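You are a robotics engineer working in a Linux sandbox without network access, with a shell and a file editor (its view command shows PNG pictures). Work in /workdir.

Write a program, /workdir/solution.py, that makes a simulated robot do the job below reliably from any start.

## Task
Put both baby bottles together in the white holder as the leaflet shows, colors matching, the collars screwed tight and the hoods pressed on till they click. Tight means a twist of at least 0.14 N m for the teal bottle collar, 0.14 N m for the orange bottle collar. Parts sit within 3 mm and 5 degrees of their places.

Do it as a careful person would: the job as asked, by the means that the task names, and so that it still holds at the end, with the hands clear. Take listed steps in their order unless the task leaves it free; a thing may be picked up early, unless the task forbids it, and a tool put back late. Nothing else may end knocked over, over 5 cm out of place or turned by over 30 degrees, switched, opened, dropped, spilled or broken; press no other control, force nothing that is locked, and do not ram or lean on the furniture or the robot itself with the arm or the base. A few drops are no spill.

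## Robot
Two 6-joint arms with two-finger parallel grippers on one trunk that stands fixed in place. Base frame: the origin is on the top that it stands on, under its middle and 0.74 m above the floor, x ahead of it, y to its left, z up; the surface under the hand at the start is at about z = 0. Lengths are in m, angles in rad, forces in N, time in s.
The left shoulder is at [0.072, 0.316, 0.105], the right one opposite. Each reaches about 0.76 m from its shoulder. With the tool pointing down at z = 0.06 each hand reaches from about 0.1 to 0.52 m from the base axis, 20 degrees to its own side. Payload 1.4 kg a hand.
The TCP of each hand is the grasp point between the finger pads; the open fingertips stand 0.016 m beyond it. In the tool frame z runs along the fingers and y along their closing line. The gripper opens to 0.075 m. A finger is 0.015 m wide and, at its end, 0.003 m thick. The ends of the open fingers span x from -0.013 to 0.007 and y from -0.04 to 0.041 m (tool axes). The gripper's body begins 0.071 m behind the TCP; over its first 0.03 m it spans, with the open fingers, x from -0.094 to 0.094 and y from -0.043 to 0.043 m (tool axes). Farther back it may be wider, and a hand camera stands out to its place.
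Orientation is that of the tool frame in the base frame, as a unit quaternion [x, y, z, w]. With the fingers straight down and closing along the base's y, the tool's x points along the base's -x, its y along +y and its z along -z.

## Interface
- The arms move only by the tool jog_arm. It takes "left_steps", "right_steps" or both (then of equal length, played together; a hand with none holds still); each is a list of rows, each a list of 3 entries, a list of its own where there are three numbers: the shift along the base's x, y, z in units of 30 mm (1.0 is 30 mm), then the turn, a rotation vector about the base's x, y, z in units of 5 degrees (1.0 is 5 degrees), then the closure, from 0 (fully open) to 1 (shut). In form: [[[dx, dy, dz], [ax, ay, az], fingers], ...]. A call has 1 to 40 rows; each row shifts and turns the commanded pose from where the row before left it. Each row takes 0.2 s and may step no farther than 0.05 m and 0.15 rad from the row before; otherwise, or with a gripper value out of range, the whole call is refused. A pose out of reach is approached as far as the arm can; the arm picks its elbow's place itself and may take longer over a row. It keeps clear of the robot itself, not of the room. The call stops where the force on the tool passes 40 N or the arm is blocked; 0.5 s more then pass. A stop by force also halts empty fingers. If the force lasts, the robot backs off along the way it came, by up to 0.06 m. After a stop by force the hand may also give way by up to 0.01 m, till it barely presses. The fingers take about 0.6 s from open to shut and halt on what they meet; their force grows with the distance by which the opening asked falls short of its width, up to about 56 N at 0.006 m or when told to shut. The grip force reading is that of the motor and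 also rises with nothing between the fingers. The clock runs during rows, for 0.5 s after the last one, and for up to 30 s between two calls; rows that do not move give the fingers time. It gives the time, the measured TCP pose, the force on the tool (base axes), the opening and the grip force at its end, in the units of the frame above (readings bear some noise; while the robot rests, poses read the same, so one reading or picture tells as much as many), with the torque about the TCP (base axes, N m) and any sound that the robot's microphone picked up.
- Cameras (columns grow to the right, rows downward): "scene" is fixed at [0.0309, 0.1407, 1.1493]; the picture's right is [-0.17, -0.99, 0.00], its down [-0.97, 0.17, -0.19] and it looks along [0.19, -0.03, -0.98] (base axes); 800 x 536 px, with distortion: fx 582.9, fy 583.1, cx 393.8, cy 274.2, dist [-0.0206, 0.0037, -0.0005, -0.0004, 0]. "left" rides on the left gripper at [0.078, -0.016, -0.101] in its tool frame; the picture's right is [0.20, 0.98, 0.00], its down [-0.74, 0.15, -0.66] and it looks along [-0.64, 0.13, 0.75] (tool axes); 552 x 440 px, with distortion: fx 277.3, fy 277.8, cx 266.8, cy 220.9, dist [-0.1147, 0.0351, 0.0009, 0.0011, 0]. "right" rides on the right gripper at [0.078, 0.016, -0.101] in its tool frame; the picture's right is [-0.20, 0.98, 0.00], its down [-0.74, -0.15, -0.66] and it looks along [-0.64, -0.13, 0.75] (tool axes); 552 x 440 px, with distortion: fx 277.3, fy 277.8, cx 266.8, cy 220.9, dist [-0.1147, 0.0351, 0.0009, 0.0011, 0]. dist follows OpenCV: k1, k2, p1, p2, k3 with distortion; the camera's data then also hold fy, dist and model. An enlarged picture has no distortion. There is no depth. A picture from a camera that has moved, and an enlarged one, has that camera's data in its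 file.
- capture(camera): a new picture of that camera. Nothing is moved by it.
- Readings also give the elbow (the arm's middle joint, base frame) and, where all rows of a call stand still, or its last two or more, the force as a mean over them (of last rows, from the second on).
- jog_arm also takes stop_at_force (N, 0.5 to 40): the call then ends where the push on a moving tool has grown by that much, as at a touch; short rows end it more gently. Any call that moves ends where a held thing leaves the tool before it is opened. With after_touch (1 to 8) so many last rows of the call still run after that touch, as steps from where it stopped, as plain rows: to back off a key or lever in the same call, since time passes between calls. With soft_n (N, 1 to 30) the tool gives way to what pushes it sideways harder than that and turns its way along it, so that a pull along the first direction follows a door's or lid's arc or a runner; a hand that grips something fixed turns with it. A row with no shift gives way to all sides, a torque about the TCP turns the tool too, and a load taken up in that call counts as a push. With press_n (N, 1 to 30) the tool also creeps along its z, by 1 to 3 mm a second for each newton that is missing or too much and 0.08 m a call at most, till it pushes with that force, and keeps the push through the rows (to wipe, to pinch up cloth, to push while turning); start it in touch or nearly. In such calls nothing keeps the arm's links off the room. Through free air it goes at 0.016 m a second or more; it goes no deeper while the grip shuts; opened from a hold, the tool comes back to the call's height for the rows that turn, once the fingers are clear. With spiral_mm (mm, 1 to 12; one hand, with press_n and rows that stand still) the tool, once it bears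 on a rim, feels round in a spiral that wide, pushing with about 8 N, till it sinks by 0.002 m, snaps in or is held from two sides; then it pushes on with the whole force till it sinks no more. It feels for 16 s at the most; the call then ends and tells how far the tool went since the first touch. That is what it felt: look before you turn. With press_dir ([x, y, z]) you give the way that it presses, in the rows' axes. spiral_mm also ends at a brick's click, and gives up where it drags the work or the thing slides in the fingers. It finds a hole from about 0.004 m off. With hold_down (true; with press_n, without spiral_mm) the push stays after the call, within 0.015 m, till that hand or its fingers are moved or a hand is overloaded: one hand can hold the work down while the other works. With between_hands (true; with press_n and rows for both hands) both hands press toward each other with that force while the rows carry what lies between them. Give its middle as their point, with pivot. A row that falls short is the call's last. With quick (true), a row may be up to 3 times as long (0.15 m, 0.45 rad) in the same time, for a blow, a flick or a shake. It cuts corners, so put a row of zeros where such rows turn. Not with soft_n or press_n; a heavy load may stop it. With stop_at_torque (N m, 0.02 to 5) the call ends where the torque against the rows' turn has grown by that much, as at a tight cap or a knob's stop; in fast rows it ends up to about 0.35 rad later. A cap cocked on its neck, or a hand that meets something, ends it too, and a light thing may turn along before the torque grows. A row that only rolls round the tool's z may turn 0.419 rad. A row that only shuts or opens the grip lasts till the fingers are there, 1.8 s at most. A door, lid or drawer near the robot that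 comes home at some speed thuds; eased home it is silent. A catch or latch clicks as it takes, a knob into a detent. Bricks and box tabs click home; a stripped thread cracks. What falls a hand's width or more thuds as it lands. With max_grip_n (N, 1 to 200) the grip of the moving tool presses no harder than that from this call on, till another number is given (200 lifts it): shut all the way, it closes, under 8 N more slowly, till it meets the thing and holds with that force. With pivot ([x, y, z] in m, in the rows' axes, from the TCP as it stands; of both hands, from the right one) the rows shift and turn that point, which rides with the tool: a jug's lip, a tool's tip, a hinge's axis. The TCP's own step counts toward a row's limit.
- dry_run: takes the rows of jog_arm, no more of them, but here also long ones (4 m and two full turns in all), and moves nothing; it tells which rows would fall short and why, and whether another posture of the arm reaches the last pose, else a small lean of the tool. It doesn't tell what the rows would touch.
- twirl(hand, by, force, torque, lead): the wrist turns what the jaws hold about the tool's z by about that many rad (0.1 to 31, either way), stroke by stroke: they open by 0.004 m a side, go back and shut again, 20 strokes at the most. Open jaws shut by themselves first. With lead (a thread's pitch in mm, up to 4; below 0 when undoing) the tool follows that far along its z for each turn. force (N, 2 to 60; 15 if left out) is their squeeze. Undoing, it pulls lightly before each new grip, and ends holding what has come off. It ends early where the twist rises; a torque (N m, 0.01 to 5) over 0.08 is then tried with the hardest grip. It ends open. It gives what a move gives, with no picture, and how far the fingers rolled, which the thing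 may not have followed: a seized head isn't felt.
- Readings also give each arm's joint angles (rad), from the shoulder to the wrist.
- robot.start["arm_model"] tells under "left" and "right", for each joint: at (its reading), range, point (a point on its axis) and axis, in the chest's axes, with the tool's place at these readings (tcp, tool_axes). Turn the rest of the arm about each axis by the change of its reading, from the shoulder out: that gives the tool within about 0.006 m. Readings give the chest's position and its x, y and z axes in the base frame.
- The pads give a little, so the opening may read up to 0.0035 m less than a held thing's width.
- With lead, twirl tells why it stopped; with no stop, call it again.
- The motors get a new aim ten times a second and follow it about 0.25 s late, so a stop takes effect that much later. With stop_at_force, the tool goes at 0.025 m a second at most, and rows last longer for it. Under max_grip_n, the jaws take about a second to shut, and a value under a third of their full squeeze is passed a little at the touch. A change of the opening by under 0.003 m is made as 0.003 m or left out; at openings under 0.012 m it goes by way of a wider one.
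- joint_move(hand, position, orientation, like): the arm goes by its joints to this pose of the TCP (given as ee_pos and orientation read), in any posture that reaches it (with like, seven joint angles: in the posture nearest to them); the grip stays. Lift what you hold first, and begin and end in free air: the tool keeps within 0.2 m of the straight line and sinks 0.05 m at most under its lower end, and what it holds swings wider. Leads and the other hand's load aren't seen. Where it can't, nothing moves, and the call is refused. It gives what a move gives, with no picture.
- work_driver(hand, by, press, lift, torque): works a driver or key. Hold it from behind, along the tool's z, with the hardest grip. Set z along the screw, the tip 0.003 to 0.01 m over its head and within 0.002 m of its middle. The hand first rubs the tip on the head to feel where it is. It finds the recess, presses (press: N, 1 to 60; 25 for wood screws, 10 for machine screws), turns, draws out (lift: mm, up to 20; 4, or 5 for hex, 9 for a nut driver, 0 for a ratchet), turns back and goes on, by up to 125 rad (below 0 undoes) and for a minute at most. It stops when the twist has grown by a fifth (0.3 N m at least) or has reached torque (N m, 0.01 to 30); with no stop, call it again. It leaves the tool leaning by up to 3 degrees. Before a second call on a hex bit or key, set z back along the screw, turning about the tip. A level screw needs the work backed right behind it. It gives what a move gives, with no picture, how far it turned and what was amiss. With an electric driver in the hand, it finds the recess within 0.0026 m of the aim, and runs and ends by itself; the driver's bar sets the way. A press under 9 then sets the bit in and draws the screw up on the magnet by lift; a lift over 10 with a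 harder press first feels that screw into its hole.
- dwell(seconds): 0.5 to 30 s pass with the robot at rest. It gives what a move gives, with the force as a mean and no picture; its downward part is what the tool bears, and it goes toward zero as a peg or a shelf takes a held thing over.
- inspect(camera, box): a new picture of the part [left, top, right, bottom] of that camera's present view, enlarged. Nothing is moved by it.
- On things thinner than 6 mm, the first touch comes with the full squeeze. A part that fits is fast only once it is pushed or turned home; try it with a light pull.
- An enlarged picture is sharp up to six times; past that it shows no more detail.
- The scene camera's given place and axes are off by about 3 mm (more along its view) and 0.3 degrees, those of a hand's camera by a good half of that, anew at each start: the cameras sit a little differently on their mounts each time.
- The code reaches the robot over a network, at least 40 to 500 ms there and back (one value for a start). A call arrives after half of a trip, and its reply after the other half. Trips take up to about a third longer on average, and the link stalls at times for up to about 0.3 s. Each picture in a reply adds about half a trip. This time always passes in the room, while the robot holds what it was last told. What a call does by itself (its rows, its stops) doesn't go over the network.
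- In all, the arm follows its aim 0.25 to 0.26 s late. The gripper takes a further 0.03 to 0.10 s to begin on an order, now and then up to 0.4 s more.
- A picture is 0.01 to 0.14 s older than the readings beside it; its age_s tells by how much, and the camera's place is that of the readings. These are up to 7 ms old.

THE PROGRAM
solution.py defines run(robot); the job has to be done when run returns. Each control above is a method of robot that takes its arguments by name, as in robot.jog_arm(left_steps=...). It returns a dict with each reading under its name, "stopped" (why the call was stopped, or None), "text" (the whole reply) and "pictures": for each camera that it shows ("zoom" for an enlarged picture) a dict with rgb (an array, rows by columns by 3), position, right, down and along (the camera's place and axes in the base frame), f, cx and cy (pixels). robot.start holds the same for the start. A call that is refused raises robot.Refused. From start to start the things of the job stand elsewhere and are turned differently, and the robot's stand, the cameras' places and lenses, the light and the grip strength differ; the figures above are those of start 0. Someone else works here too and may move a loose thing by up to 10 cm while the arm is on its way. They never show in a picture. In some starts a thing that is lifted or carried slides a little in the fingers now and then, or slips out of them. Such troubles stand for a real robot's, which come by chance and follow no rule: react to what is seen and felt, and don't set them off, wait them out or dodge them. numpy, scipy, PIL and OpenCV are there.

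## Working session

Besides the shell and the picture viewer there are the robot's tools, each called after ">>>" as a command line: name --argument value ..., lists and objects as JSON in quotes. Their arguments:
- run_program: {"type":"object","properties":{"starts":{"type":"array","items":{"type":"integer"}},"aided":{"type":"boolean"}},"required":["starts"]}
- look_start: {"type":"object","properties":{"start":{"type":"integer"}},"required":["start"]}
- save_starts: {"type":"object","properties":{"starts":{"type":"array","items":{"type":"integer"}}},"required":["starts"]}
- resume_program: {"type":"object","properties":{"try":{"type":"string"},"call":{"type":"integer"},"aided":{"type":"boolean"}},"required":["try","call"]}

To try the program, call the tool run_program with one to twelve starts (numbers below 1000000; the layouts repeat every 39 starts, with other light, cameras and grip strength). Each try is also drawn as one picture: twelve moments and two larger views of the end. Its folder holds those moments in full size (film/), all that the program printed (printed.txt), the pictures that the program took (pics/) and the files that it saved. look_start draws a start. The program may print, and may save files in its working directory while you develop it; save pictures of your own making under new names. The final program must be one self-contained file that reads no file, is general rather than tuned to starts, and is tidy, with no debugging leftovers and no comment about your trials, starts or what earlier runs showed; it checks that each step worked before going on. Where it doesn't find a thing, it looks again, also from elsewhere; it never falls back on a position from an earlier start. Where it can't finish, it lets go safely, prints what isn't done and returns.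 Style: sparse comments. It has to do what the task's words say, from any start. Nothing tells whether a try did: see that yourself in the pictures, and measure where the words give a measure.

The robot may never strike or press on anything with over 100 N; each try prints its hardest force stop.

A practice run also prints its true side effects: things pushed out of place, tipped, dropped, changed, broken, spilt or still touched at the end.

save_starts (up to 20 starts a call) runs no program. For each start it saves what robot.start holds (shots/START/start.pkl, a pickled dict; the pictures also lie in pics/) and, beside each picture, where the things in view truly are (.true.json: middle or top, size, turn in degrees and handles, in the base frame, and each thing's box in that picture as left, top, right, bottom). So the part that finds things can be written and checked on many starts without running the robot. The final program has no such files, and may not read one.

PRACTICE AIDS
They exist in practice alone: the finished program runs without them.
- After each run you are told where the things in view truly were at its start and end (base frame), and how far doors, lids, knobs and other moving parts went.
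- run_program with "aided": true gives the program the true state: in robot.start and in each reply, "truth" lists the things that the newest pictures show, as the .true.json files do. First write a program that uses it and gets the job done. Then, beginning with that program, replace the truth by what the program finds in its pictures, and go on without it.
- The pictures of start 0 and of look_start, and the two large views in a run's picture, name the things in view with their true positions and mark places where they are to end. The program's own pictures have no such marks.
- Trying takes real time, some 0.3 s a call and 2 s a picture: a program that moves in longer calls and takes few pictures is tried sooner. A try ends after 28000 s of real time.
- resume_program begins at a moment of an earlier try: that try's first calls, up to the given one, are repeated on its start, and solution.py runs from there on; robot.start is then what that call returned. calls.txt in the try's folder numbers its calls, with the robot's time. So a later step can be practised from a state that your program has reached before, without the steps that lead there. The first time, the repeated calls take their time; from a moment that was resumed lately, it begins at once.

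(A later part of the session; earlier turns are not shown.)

```bash
cd /workdir && cat src/parts.py src/rig.py
```

```text
def bottle_shape(h, tint):
    profile = [(25, 0), (28, 3), (28, h - 41.3), (28.1, h - 41.2), (28.1, h - 25.4), (28, h - 25.3), (21.3, h - 15.5), (21.3, h)]
    return Lathe(profile, [WHITE] * 4 + [tint] + [WHITE] * 4, [(28.1, h - 41.2, tint, 1), (28.1, h - 25.4, tint, -1)])


def vent_shape(h):
    return Lathe([(3, 0), (5, 2), (5, h - 41), (17.4, h - 20), (17.4, h - 11), (21, h - 11), (21, h - 8), (10, h - 8), (10, h)], BLUE)


def teat_shape():
    return Lathe([(21, 0), (21, 3), (17.2, 3), (15.3, 15), (6.2, 25.4), (6.1, 34.2), (3.8, 38)], CREAM, [], [(21, 3), (17.2, 3)])


def collar_shape(tint):
    profile = [(27.7, 0), (27.7, 11), (25.1, 11), (25.1, 17), (23.6, 20)]
    return Lathe(profile, tint, [(17.2, 20, tint, 0)], [(23, 0), (27.7, 11), (25.1, 11), (23.6, 20), (17.2, 20)])


def hood_shape(tint):
    return Lathe([(28, 0), (28, 18.3), (17.2, 44), (13.4, 48)], tint)


class Squashed:
    """A shape squeezed along its y."""

    def __init__(self, shape, ratio):
        self.shape, self.scale = shape, np.array([1, ratio, 1])

    def edges(self, eye):
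        return self.shape.edges(eye / self.scale) * np.r_[self.scale, self.scale, 1 / self.scale, 1]


# A way to grip a part: at what height (below zero: from the top), how far out on the fingers, the width there,
# how good it is for moving the part aside, the force, how much the part gives, and the closing line's skew and shift from the axis.
Hold = namedtuple('Hold', 'level tip width merit squeeze give skew aside', defaults=(0.55, 20, 0.0, 0.0, 0.0))
HOLDS = {'bottle': [Hold(-0.033, 0.002, 0.056, 0.75), Hold(0.025, 0.002, 0.056)],
         'vent': [Hold(-0.0095, 0.004, 0.042, 0.75), Hold(-0.05, 0.009, 0.01), Hold(0.022, 0.012, 0.01)]
         + [Hold(-0.02, 0.005, 0.04, 0.45, skew=skew, aside=0.01 * skew) for skew in (0.55, -0.55, 0.8, -0.8)],
         'teat': [Hold(0.015, 0.008, 0.033, 0.75, 4, 0.005), Hold(0.034, 0.01, 0.013, 0.55, 11, 0.001)],
         'collar': [Hold(0.012, 0.008, 0.056, 0.75)] + [Hold(0.016, 0.01, 0.012, aside=aside) for aside in (0.02, -0.02)],
         'hood': [Hold(0.014, 0.008, 0.056, 0.75, 10, 0.002)]}


class Part:
    """A part with its pose and that pose's covariance: in the base frame, or in the frame of the tool that holds it."""

    def __init__(self, name, kind, shape):
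        self.name, self.kind, self.shape = name, kind, shape
        self.tint, self.holds = shape.tint[0], HOLDS[kind]
        self.vague = {'teat': (0.003, 2.5), 'hood': (0.003, 2.0), 'collar': (0.0012, 1.0)}.get(kind, (0.002, 1.0))
        self.T = self.cov = self.hand = self.last = None
        self.seated, self.members, self.refuted, self.daring = False, [self], [], 0.0
        self.use(self.holds[0])

    def use(self, hold):
        self.hold, self.level, self.width, self.span = hold, hold.level % self.shape.height, hold.width, min(hold.width + 0.02, 0.075)

    def looks(self):
        return Squashed(self.shape, 1 - self.hold.give / self.width) if self.hand else self.shape

    def spread(self, *sigmas):
        """Covariance of shifts, and of turns about the place of the grip."""
        return seen_from(standing(-self.level * UP), spread(*sigmas, 0))

    def grasp(self, heading, tilt):
        """Tool poses in the part's frame."""
        R = rot([self.hold.skew, 0, 0]) @ tool_axes(0.0, tilt)
        return placed(0, 0, heading) @ pose(R, [0, self.hold.aside, self.level] - self.hold.tip * R[:, 2])

    def attitudes(self):
        """The ways in which the part can lie on the table, the usual one first."""
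        slant = np.degrees(np.arctan2(self.shape.height - 0.013, 0.016))
        tilts = {'bottle': (0, 90), 'vent': (slant,), 'teat': (0, 115), 'collar': (0, 180, 90), 'hood': (0, 180, 113)}[self.kind]
        return [self.on_table(R) for R in rot(np.radians(tilts)[:, None] * [0, 1, 0])]

    def rests(self):
        """The attitudes from which the part can be picked up for use."""
        return [T[:3, :3] for T in self.attitudes() if T[2, 2] > -0.9 and (self.kind != 'collar' or T[2, 2] > 0.9)]

    def on_table(self, R):
        return pose(R, -R @ (self.level * UP) * [1, 1, 0] - (self.outline() @ R[2]).min() * UP)

    def rest(self, T):
        self.T, self.hand = pose(frame_along(T[:3, 2]), T[:3, 3]), None

    def lose(self, T):
        self.last, self.T, self.hand = carry(T, self.level * UP), None, None

    def refute(self):
        self.refuted.append((carry(self.T, self.level * UP), self.T[:3, 2]))
        self.lose(self.T)

    def headroom(self, T):
        """How far the fingers must rise from their grip to pass over the part at T."""
        return carry(T, self.outline())[:, 2].max() - carry(T, self.level * UP)[2] + 0.03

    def outline(self):
        return np.vstack([circle_edge(r, z, 0, n=14)[:, :3] for r, z in self.shape.P[1:-1]])

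    def blocks(self):
        P, out = self.shape.P, []
        cuts = {'vent': (0, self.shape.height - 0.04), 'teat': (0, 0.004, 0.024), 'hood': (0, 0.032)}.get(self.kind, (0,))
        for lo, hi in zip(cuts, cuts[1:] + (self.shape.height,)):
            r = np.interp(np.linspace(lo + 1e-4, hi - 1e-4, 50), P[1:-1, 1], P[1:-1, 0]).max()
            out.append(Block(self.T @ standing([0, 0, (lo + hi) / 2]), [r, r, (hi - lo) / 2], True))
        return out

    def balls(self):
        """Balls in the part's frame that roughly fill it."""
        P, out = self.shape.P, []
        for z in np.arange(0.006, self.shape.height, 0.012):
            r = np.interp(np.linspace(z - 0.006, z + 0.006, 9), P[1:-1, 1], P[1:-1, 0]).max()
            turns = np.arange(8) * np.pi / 4 if r > 0.01 else [0]
            out += [[max(r - 0.007, 0) * np.cos(a), max(r - 0.007, 0) * np.sin(a), z, 0.007] for a in turns]
        return np.array(out)


class Stack:
    """A hole of the holder, the parts that belong there, and the heights of those that are in place."""
    FLOOR, PITCH, TRAVEL = 0.006, 0.003, 0.006
    hand = None

    def __init__(self, colour, tint, size, x, height):
        self.colour, self.x, self.level = colour, x, height / 1000
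        self.parts = [Part(f'{size} bottle', 'bottle', bottle_shape(height, tint)), Part(f'{size} vent', 'vent', vent_shape(height + 1)),
                      Part('teat', 'teat', teat_shape()), Part(f'{colour} collar', 'collar', collar_shape(tint)),
                      Part(f'{colour} hood', 'hood', hood_shape(tint))]
        self.members, self.fast, self.T, self.cov = {}, set(), None, None
        self.turned, self.running = 0.0, None

    def height(self, part):
        """Where the part comes to rest before it is screwed or pressed."""
        return {'bottle': 0, 'vent': 0.01, 'teat': self.level + 0.003, 'collar': self.level - 0.005, 'hood': self.level + 0.001}[part.kind]

    def above(self, z):
        return standing(carry(self.T, self.level * UP) + (z - self.level) * UP)

    def rest(self, T):
        self.T = T
        for part, z in self.members.items():
            part.T = T @ standing(z * UP)

    def add(self, part):
        if not self.members:
            self.T = part.T
        part.seated, self.members[part] = True, self.height(part)
        self.steady()

    def steady(self):
        """Take the stack to stand upright under its rim, as it does when left alone."""
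        self.rest(standing([*self.above(0)[:2, 3], self.FLOOR]))
        self.cov = loose(self.T, 1.5, 0.5, 0, 0.4)

    def looks(self):
        return self

    def outline(self):
        P = np.vstack([part.outline() + z * UP for part, z in self.members.items()])
        return P[P[:, 2] > self.level - 0.05]

    def edges(self, eye):
        out = []
        for part, z in self.members.items():
            E = part.shape.edges(eye - z * UP) + np.r_[z * UP, np.zeros(7)]
            for other, h in self.members.items():
                if other is not part:
                    E = E[~other.shape.hides(eye - h * UP, E[:, :3] - h * UP, 0.985, 0.0005)]
            out.append(E)
        return np.vstack(out)


class Trouble(Exception):
    """A step did not work out."""


def blend(A, B, t):
    t = np.asarray(t, float)[:, None]
    return pose(rot(t * rotvec(B[:3, :3] @ A[:3, :3].T)) @ A[:3, :3], A[:3, 3] + t * (B[:3, 3] - A[:3, 3]))


def steps(poses):
    return np.diff(poses[:, :3, 3], axis=0), rotvec(poses[1:, :3, :3] @ np.swapaxes(poses[:-1, :3, :3], 1, 2))


def shaded(eye, balls, P):
    """Which of the points the balls hide from the eye."""
    C, d = balls[:, :3] - eye, P - eye
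    t = np.clip(d @ C.T / np.sum(d * d, 1)[:, None], 0, 1)
    return (np.linalg.norm(t[..., None] * d[:, None] - C, axis=-1) < balls[:, 3]).any(1)


class Rig:
    """The robot with what is known of the room: moves in true coordinates, and looks."""

    def __init__(self, robot):
        self.robot, self.now, self.rng = robot, robot.start, np.random.default_rng(0)
        self.arms = {side: Arm(side) for side in ('left', 'right')}
        self.lens = {name: View(robot.start['pictures'][name]) for name in ('left', 'right', 'scene')}
        mounts = {side: inv(self.reading(arm)) @ self.lens[side].T for side, arm in self.arms.items()}
        self.cal = Calibration(self.arms, dict(mounts, scene=self.lens['scene'].T))
        self.stacks = [Stack('orange', ORANGE, 'short', Holder.HOLE, 90), Stack('teal', TEAL, 'tall', -Holder.HOLE, 140)]
        self.parts = [part for stack in self.stacks for part in stack.parts]
        self.others, self.heard, self.holder_found, self.moving = [], '', False, True

    def call(self, control, **arguments):
        reply = getattr(self.robot, control)(**arguments)
        self.now, self.heard = {**self.now, **reply}, self.heard + str(reply.get('heard', ''))
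        for side, arm in self.arms.items():
            arm.opening = self.now[side + '_opening']
        return reply

    def reading(self, arm):
        return pose(Rot.from_quat(self.now[arm.side + '_orientation']).as_matrix(), self.now[arm.side + '_ee_pos'])

    def joints(self, arm, T=None):
        T = self.reading(arm) if T is None else T
        return arm.kin.ik(T[:3, :3], T[:3, 3])[0]

    def tool(self, arm):
        return arm.true(self.joints(arm))

    def partner(self, arm):
        return self.arms['left' if arm.side == 'right' else 'right']

    def where(self, part):
        return part.T if part.hand is None else self.tool(part.hand) @ part.T

    def held(self, arm):
        return next((part for part in self.parts if part.hand is arm), None)

    def missing(self):
        return [part for part in self.parts if part.T is None]

    def loose_parts(self):
        return [part for part in self.parts if part.T is not None and part.hand is None and not part.seated]

    def arm_for(self, spot):
        return self.arms['left' if spot[1] > 0 else 'right']

    def holder_block(self):
        return Block(lifted(self.cal.holder(), 0.016), [0.102, 0.05, 0.016])

    def blocks(self, skip=()):
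        out = self.others + [self.holder_block()] * self.holder_found
        return out + [b for p in self.parts if p.T is not None and p.hand is None and p not in skip for b in p.blocks()]

    def load(self, arm):
        if part := self.held(arm):
            return np.c_[carry(part.T, part.balls()[:, :3]), part.balls()[:, 3]]

    def room(self, arm, floor=0.0):
        """Clearance of the arm's postures; parts that have not been found may stand anywhere."""
        other, floor = self.partner(arm), max([floor] + [part.shape.height for part in self.missing()])
        blocks, load, balls = self.blocks(), self.load(arm), other.balls(self.joints(other), load=self.load(other))
        return lambda Q: clearance(arm, Q, blocks, balls, None, load, floor=floor)

    def jog(self, arm, shifts, turns, **options):
        rows = [[(s / 0.03).tolist(), (np.degrees(t) / 5).tolist(), arm.closure] for s, t in zip(shifts, turns)]
        for i in range(0, len(rows), 40):
            self.moving = True
            if stopped := self.call('jog_arm', **{arm.side + '_steps': rows[i:i + 40]}, **options)['stopped']:
                if 'left the tool' in stopped and self.held(arm):
                    self.dropped(self.held(arm))
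                return stopped

    def dropped(self, part):
        part.lose(self.where(part))
        raise Trouble(f'the {part.name} slipped out')

    def follow(self, arm, Q, speed=1.0, **options):
        """Run through finely spaced joint readings, easing in and out; gives the reason of a stop."""
        shifts, turns = steps(arm.kin.fk(Q))
        size = np.maximum(np.linalg.norm(shifts, axis=1) / 0.04, np.linalg.norm(turns, axis=1) / 0.12) / speed
        along = np.r_[0, np.cumsum(size + 1e-9)]
        n = int(along[-1]) + 1 + 2 * (along[-1] > 1)
        pace = np.r_[0, np.cumsum(np.minimum(np.minimum(np.arange(n), np.arange(n)[::-1]) + 1, 3))]
        Q = np.stack([np.interp(pace / pace[-1] * along[-1], along, q) for q in Q.T], 1)
        shifts, turns = steps(arm.kin.fk(Q))
        if max(np.linalg.norm(shifts, axis=1).max() / 0.049, np.linalg.norm(turns, axis=1).max() / 0.148) > 1:
            return self.follow(arm, Q, speed * 0.85, **options)
        return self.jog(arm, shifts, turns, **options)

    def glide(self, arm, poses, speed=0.4, **options):
        """Take the tool from where it is through true poses."""
        Q, margin = arm.solve(poses)
        if margin.min() < -0.15 or np.abs(np.diff(Q, axis=0)).max(initial=0) > 0.6:
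            raise Trouble('the way is out of reach')
        return self.follow(arm, np.vstack([self.joints(arm), Q[1:]]), speed, **options)

    def line(self, arm, T, speed=0.4, **options):
        return self.glide(arm, blend(self.tool(arm), T, np.linspace(0, 1, 16)), speed, **options)

    def settle(self, arm, T, within=0.0006):
        for _ in range(3):
            far, turned = gap(self.tool(arm), T)
            if far < within and turned < 0.01:
                return
            self.line(arm, T)

    def lower(self, arm, T):
        """Go down to T by short moves; false, with the push taken back, where something holds the tool up."""
        start = self.tool(arm)
        aims = blend(start, T, np.linspace(0, 1, int(gap(start, T)[0] / 0.008) + 2))
        lag = 0.0
        for aim in aims[1:]:
            self.line(arm, lifted(aim, lag), 0.2)
            lag = self.tool(arm)[2, 3] - aim[2, 3]
            if lag > 0.005:
                self.line(arm, lifted(self.tool(arm), lag))
                return False
        return True

    def withdraw(self, arm, need):
        """Go straight up if the hand or its load has less room than that."""
        Q, free = arm.solve(lifted(self.tool(arm), np.arange(0, 0.17, 0.01)))
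        Q = Q[:max(np.argmin(np.r_[free, -1] > -0.05), 1)]
        clear = self.room(arm)(Q)
        if clear[0] < min(need, clear.max()):
            self.follow(arm, Q[:np.argmax(np.minimum(clear, need + 0.006)) + 1], 0.4)

    def travel(self, arm, goal, margin=0.025, speed=1.0, floor=0.0):
        need = -0.003
        for _ in range(3):
            if np.abs(self.joints(arm) - goal).max() < 0.01:
                return
            self.withdraw(arm, need)
            path = find_route(arm, self.joints(arm), goal, self.room(arm, floor), self.rng, margin)
            if path is None:
                need, margin = 0.015, 0.7 * margin
                continue
            Q = np.vstack([between(a, b, 0.01) for a, b in zip(path, path[1:])])
            if stopped := self.follow(arm, Q, speed):
                raise Trouble(f'stopped on the way ({stopped})')
            if np.linalg.norm((self.joints(arm) - goal) * LEVER) < 0.015:
                return
        raise Trouble('the arm does not get there')

    def fingers(self, arm, opening, force=200):
        arm.closure = float(np.clip(1 - opening / 0.075, 0, 1))
        self.jog(arm, np.zeros((1, 3)), np.zeros((1, 3)), max_grip_n=force)
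        for _ in range(5 if force < 12 else 0):
            before = arm.opening
            self.call('dwell', seconds=0.7)
            if before - arm.opening < 0.0004:
                break

    def frame(self, camera, points, margin):
        """The part of the camera's picture that shows the points."""
        arm, lens = self.arms.get(camera), self.lens[camera]
        C = carry(inv(self.cal.camera(camera, arm and self.joints(arm))), points)
        C = C[C[:, 2] > 0.03]
        if len(C):
            uv, pad = lens.distort(lens.pixel(C)), margin * lens.f / C[:, 2:]
            lo, hi = np.maximum((uv - pad).min(0), 0), np.minimum((uv + pad).max(0), [lens.w, lens.h])
            return [*map(int, lo), *map(int, hi)] if (hi - lo).min() > 20 else None

    def picture(self, camera, box=None):
        """A picture, or its enlarged part, with the camera's calibrated pose."""
        if self.moving:
            self.call('dwell', seconds=0.6)
            self.moving = False
        arm = self.arms.get(camera)
        if box:
            view = View(self.call('inspect', camera=camera, box=box)['pictures']['zoom'])
        else:
            view = View(self.call('capture', camera=camera)['pictures'][camera])
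        view.name, view.q = camera, arm and self.joints(arm, view.T @ inv(self.cal.mounts[camera]))
        view.T = self.cal.camera(camera, view.q)
        return view

    def body(self, camera, q=None, pad=0.0):
        """Balls that cover what the camera may see of the robot."""
        balls = [TRUNK]
        for side, arm in self.arms.items():
            cover = np.c_[arm.balls(q if side == camera and q is not None else self.joints(arm))]
            balls.append(cover[:-len(STALK)] + [0, 0, 0, pad / 5] if side == camera else cover + [0, 0, 0, pad])
        return np.vstack(balls)

    def hidden(self, camera, eye, target=None, q=None):
        """A test for points that the robot or other things hide from the eye."""
        balls = self.body(camera, q)
        solids = [(p.shape, inv(self.where(p))) for p in self.parts if p.T is not None and not (target and p in target.members)]
        if self.holder_found and target is not None:
            solids.append((Holder(), inv(self.cal.holder())))

        def test(P):
            out = shaded(eye, balls, P)
            for shape, back in solids:
                out |= shape.hides(carry(back, eye), carry(back, P), 0.985, 0.0005)
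            return out
        return test

    def fit(self, view, shape, T, cov, target=None):
        return Fit(view, shape, T, cov, self.hidden(view.name, view.T[:3, 3], target), self.rng)

    def see_holder(self, view, strict):
        """Refine the calibration; false if the holder is not there, None if too little of its place is in view."""
        fit = self.fit(view, Holder(), *self.cal.prior(view.name, view.q))
        least, shown = (0.8, 0.45) if strict else (0.6 + max(0.3 - fit.seen, 0), 0.1)
        good = fit.quality > least and fit.seen > shown and self.cal.update(view.name, view.q, fit.T, fit.info)
        view.T = self.cal.camera(view.name, view.q)
        return bool(good) if good or fit.seen > 0.3 else None

    def see(self, view, body, wide, least=0.45):
        """Refine the pose of a part or stack, which may have moved within the wide covariance; tells as see_holder does."""
        if body.hand is None:
            frame, doubt, (depth, lean) = np.eye(4), 2 * self.cal.doubt(view.name, view.q), (0.001, 0.7)
        else:
            frame, doubt, (depth, lean) = body.hand.true(view.q), spread(0.5, 0.5, 0.5, 0.15, 0.15, 0.15), body.vague
        T = inv(view.T) @ frame @ body.T
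        near, wide = body.cov + seen_from(T, doubt), body.cov + wide + seen_from(T, doubt)
        fit = self.fit(view, body.looks(), T, near, body)
        if fit.quality < 0.9:
            other = self.fit(view, body.looks(), T, wide, body)
            if other.quality > max(fit.quality + 0.05, 0.35 + 0.015 * other.surprise) and other.seen > 0.7 * fit.seen:
                fit = other
        if fit.quality < least or fit.seen < 0.2:
            return False if fit.seen > 0.3 else None
        ray, noise = unit(inv(T)[:3, 3] - body.level * UP), spread(0.4, 0.4, 0.4, lean, lean, lean)
        noise[:3, :3] += np.outer(ray, ray) * depth ** 2
        stayed, moved = (fit.tempered(prior, seen_from(standing(-body.level * UP), noise)) for prior in (near, wide))
        _, T, body.cov = moved if moved[0] > stayed[0] + 1.5 else stayed
        body.T = T = inv(frame) @ view.T @ T
        if body.hand is None:
            body.rest(T)
            body.cov = seen_from(inv(T) @ body.T, body.cov)
        return True

    def close_up(self, camera, bodies, margin=0.012):
        return self.picture(camera, self.frame(camera, np.vstack([carry(self.where(b), b.outline()) for b in bodies]), margin))

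    def look_at_holder(self, camera, margin=0.012, strict=False):
        return self.see_holder(self.picture(camera, self.frame(camera, self.holder_corners(), margin)), strict)

    def holder_corners(self):
        return carry(self.cal.holder(), [[x, y, Holder.TOP] for x in (-0.1, 0.1) for y in (-0.05, 0.05)])

    def glances(self, arm, middle, near, far):
        """Random postures from which the hand's camera looks down on a point: how far off its centre, joints, camera's place."""
        Q = self.rng.uniform([-1.8, -1.2, 0.6, -0.3, 0.5, -1.95], [1.8, 1.5, 2.6, 1.45, 2.64, 1.95], (20000, 6))
        Q[:, 0] += arm.kin.s * np.arctan2(*(middle - arm.kin.base)[1::-1])
        tools = arm.true(Q)
        eyes = tools @ self.cal.mounts[arm.side]
        rays = middle - eyes[:, :3, 3]
        (u, v, w), length = np.einsum('nij,ni->jn', eyes[:, :3, :3], unit(rays)), np.linalg.norm(rays, axis=1)
        good = (abs(u) < 0.65 * w) & (abs(v + 0.1 * w) < 0.45 * w) & (length > near) & (length < far) & (rays[:, 2] < -0.5 * length)
        return np.c_[np.hypot(u, 1.5 * (v + 0.27)), Q, eyes[:, :3, 3]][good & (arm.freedom(Q) > 0.08) & (tools[:, 2, 2] < -0.2)]

    def viewpoints(self, arm, points, near, far, target=None, floor=0.0):
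        """Free postures from which the hand's camera sees the points, and the camera's places."""
        found = np.vstack([self.glances(arm, points.mean(0), near, far) for _ in range(5)])
        _, Q, eyes = np.split(found[np.argsort(found[:, 0])][:800], [1, 7], 1)
        clear = np.flatnonzero(self.room(arm, floor)(Q) > 0.025)[:80] if len(Q) else []
        clear = [i for i in clear if self.hidden(arm.side, eyes[i], target, Q[i])(points).mean() < 0.3]
        return Q[clear], eyes[clear]

    def calibrate(self, arm, views=6):
        """Look at the holder from well spread postures, above all parts, to learn the arm's true geometry."""
        points, floor = carry(self.cal.holder(), Holder().edges(UP)[::6, :3]), max(p.shape.height for p in self.parts)
        Q, used, good = self.viewpoints(arm, points, 0.22, 0.45, floor=floor)[0], [], 0
        while len(Q) > len(used) and good < views and len(used) < good + 4:
            novelty = np.min([np.linalg.norm((Q - q) * [1, 1, 1, 1, 1, 0.5], axis=1) for q in used or [self.joints(arm)]], 0)
            used.append(Q[np.argmax(novelty if used else -novelty)])
            self.travel(arm, used[-1], 0.03, floor=floor)
            good += bool(self.look_at_holder(arm.side, 0.012 if good else 0.045, True))
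        return good >= 3
```

```bash
cd /workdir && grep -n "teat" runs/036_start111/trace.txt | cut -c1-170 | head -60; echo; awk '/take . teat/{f=1} /take . .*collar/{f=0} f' runs/036_start111/trace.txt | cut -c1-170 | head -90
```

```text
3:  12   18   read chart1 5s l0.88 h1.00 s0.90 others 16 missing: ['short bottle', 'short vent', 'teat', 'orange collar', 'orange hood', 'tall bottle', 'tall vent', 'teat
24:  75  155    + teat (395,-197,19) t0 err(2,0,-0) T0
29:  75  155    + teat (342,316,19) t0 err(3,-1,-0) T0
111: 228  379 plan teat _
113: 228  379 take R teat 0.52
114: 233  389  see teat v66 r True  q0.82/1.00 q0.82/1.00 (395,-197,19) t0 err(2,0,-0) T0
117: 244  403  see teat v68 r True  q0.63/0.77 q0.64/0.78 (395,-197,71) t1 err(2,-1,-0) T0 in(-0.7,-0.3,7.3) -29
118: 244  403 place R teat orange-stack
119: 248  409  see teat v69 r True  q0.77/0.78 q0.79/0.78 (287,-160,143) t1 err(3,-1,-0) T1 in(-1.0,-0.4,7.8) -28
121: 252  412  see teat v70 r True  q0.76/0.77 q0.77/0.77 (288,-161,132) t1 err(3,-0,-1) T2 in(-1.2,-0.5,8.3) -27
124: 258  419 sits R teat orange-stack
126: 260  421  see teat v71 r True  q0.84/1.00 q0.84/1.00 (288,-159,118) t0 err(2,-0,0) T0
128: 260  421 plan teat _
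130: 260  421 take L teat 0.70
131: 265  430  see teat v72 l True  q0.60/1.00 q0.60/1.00 (343,312,19) t0 err(4,-5,0) T0
134: 278  444  see teat v74 l True  q0.47/0.84 q0.62/0.84 (342,311,71) t1 err(3,-6,-1) T0 in(-0.3,1.2,8.4) -39
135: 278  444 place L teat teal-stack
136: 281  452  see teat v75 l True  q0.75/0.84 q0.74/0.86 (278,-54,193) t1 err(4,-1,-1) T1 in(-0.9,1.5,8.8) -38
138: 285  455  see teat v76 l True  q0.68/0.86 q0.69/0.86 (277,-56,182) t0 err(6,-0,-0) T2 in(-1.0,1.9,8.8) -39
141: 292  461  see teat v77 l True  q0.78/0.83 q0.74/0.85 (276,-53,179) t1 err(6,-2,-1) T2 in(-1.6,1.8,9.4) -36
144: 300  468  see teat v78 l True  q0.79/0.84 q0.76/0.84 (275,-54,176) t1 err(7,-3,-2) T1 in(-2.0,1.8,11.5) -35
148: 305  474 sits L teat teal-stack
150: 307  475  see teat v79 l True  q0.53/0.95 q0.45/1.00 (277,-56,167) t0 err(-9,103,49) T0

 228  379 take R teat 0.52
 233  389  see teat v66 r True  q0.82/1.00 q0.82/1.00 (395,-197,19) t0 err(2,0,-0) T0
 238  395  lower True (-0.2,0.2,-0.6) [-0.  1.  2.]
 241  400  shut 25.5
 244  403  see teat v68 r True  q0.63/0.77 q0.64/0.78 (395,-197,71) t1 err(2,-1,-0) T0 in(-0.7,-0.3,7.3) -29
 244  403 place R teat orange-stack
 248  409  see teat v69 r True  q0.77/0.78 q0.79/0.78 (287,-160,143) t1 err(3,-1,-0) T1 in(-1.0,-0.4,7.8) -28
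 248  409  see orange-stack v69 r True  q0.83/0.68 q0.85/0.68 (288,-161,52) t0 err(3,-2,1) T0
 252  412  see teat v70 r True  q0.76/0.77 q0.77/0.77 (288,-161,132) t1 err(3,-0,-1) T2 in(-1.2,-0.5,8.3) -27
 252  412  see orange-stack v70 r True  q0.85/0.64 q0.85/0.64 (288,-160,52) t0 err(3,-1,1) T0
 256  416  lower True (-0.6,0.2,0.4) [2. 0. 0.]
 258  419 sits R teat orange-stack
 260  421  see orange-stack v71 r True  q0.75/0.57 q0.73/0.62 (288,-160,51) t0 err(3,-1,0) T0
 260  421  see teat v71 r True  q0.84/1.00 q0.84/1.00 (288,-159,118) t0 err(2,-0,0) T0
 260  421  -> True
 260  421 plan teat _
 260  421  -> 1.33 L 0.70 None w0.033
 260  421 take L teat 0.70
 265  430  see teat v72 l True  q0.60/1.00 q0.60/1.00 (343,312,19) t0 err(4,-5,0) T0
 271  435  lower True (-0.6,1.0,-1.3) [ 1. -0.  1.]
 275  441  shut 24.5
 278  444  see teat v74 l True  q0.47/0.84 q0.62/0.84 (342,311,71) t1 err(3,-6,-1) T0 in(-0.3,1.2,8.4) -39
 278  444 place L teat teal-stack
 281  452  see teat v75 l True  q0.75/0.84 q0.74/0.86 (278,-54,193) t1 err(4,-1,-1) T1 in(-0.9,1.5,8.8) -38
 281  452  see teal-stack v75 l True  q0.89/0.71 q0.89/0.71 (277,-57,76) t0 err(3,0,0) T0
 285  455  see teat v76 l True  q0.68/0.86 q0.69/0.86 (277,-56,182) t0 err(6,-0,-0) T2 in(-1.0,1.9,8.8) -39
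 285  455  see teal-stack v76 l True  q0.87/0.65 q0.87/0.66 (277,-56,77) t0 err(3,1,1) T0
 289  459  lower True (1.8,-2.2,4.6) [ 2. -1.  5.]
 292  461  see teat v77 l True  q0.78/0.83 q0.74/0.85 (276,-53,179) t1 err(6,-2,-1) T2 in(-1.6,1.8,9.4) -36
 292  461  see teal-stack v77 l True  q0.85/0.66 q0.84/0.66 (277,-57,76) t0 err(3,0,0) T0
 297  466  lower True (1.8,-2.8,4.0) [ 2. -2.  6.]
 300  468  see teat v78 l True  q0.79/0.84 q0.76/0.84 (275,-54,176) t1 err(7,-3,-2) T1 in(-2.0,1.8,11.5) -35
 300  468  see teal-stack v78 l True  q0.84/0.65 q0.84/0.65 (277,-57,77) t0 err(3,0,1) T0
 303  471  lower True (-0.1,-2.7,2.6) [ 2. -1.  5.]
 304  472  !! None thud
 305  474 sits L teat teal-stack
 307  475  see teal-stack v79 l True  q0.85/0.44 q0.84/0.44 (278,-56,77) t0 err(4,1,1) T0
 307  475  see teat v79 l True  q0.53/0.95 q0.45/1.00 (277,-56,167) t0 err(-9,103,49) T0
 307  475  -> True
 307  475 plan orange collar _
 307  475  -> 1.25 R 0.35 None w0.056
```

```bash
cd /workdir && ./vw 036_start111 3 520 74 75 76 77 78 79
```

```text
(no output)
```

View /tmp/m.png

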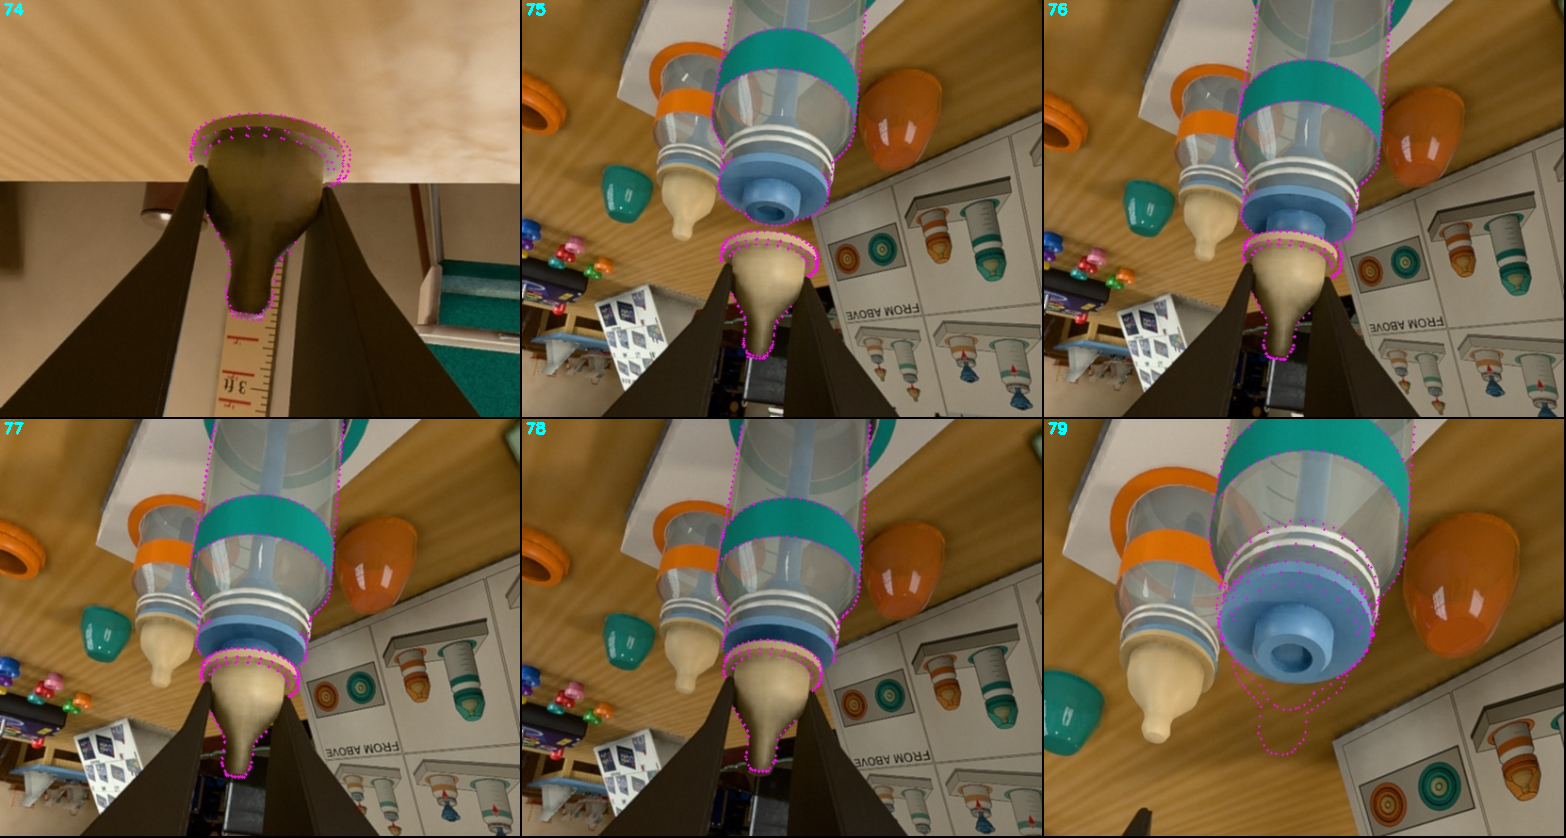

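```bash
cd /workdir && for r in 031 032 033 036; do echo $r; for d in runs/${r}_start*; do echo -n "${d##*start}: "; awk '/take . teat/{f=1} /take . [^t]|take . ta|take . teal/{f=0} f&&/shut/{printf "%s ", $NF}' $d/trace.txt; echo -n "| "; done; echo; done; grep -n "stop" src_old3/*.py | cut -c1-200 | head -20; grep -c "left the tool" runs/033*/trace.txt
```

```text
031
89: | 
032
100: 26.1 26.6 | 101: 26.6 24.4 | 102: 25.9 26.3 | 103: 25.6 24.6 24.7 | 95: 26.4 27.3 | 96: 26.7 28.0 | 97: 27.0 27.7 | 98: 27.2 26.4 | 99: 26.2 25.5 27.2 | 
033
104: | 105: | 106: | 107: | 108: | 109: | 110: | 111: | 112: | 
036
104: 24.4 27.8 | 105: 27.8 27.6 | 106: 28.2 28.2 | 108: 28.1 26.2 | 111: 25.5 24.5 | 112: 27.9 28.2 | 113: 27.8 27.8 | 114: 28.8 8.6 28.6 27.5 | 115: 25.2 28.0 | 
src_old3/job.py:36:        self.fingers(arm, part.hold.stop, part.hold.squeeze)
src_old3/job.py:226:        stopped = self.follow(arm, np.array([Q[0], pressed[0]]), 0.2) or self.follow(arm, pressed, 0.75)
src_old3/job.py:228:        if not stopped:
src_old3/job.py:231:        if stopped:
src_old3/job.py:232:            raise Trouble(f'stopped while turning the {part.name} ({stopped})')
src_old3/parts.py:36:# how good it is for moving the part aside, the force, how much the part gives, the opening at which the fingers stop,
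src_old3/parts.py:38:Hold = namedtuple('Hold', 'level tip width merit squeeze give stop skew aside', defaults=(0.55, 20, 0.0, 0.0, 0.0, 0.0))
src_old3/rig.py:85:            if stopped := self.call('jog_arm', **{arm.side + '_steps': rows[i:i + 40]}, **options)['stopped']:
src_old3/rig.py:86:                if 'left the tool' in stopped and self.held(arm):
src_old3/rig.py:88:                return stopped
src_old3/rig.py:95:        """Run through finely spaced joint readings, easing in and out; gives the reason of a stop."""
src_old3/rig.py:156:            if stopped := self.follow(arm, Q, speed):
src_old3/rig.py:157:                raise Trouble(f'stopped on the way ({stopped})')
src_old3/scout.py:43:            if stopped := self.follow(arm, np.vstack([between(q, high, 0.01), between(high, HOME, 0.01)])):
src_old3/scout.py:44:                raise Trouble(f'stopped on the way ({stopped})')
runs/033_start104/trace.txt:3
runs/033_start105/trace.txt:1
runs/033_start106/trace.txt:0
runs/033_start107/trace.txt:0
runs/033_start108/trace.txt:0
runs/033_start109/trace.txt:3
runs/033_start110/trace.txt:1
runs/033_start111/trace.txt:3
runs/033_start112/trace.txt:2
```

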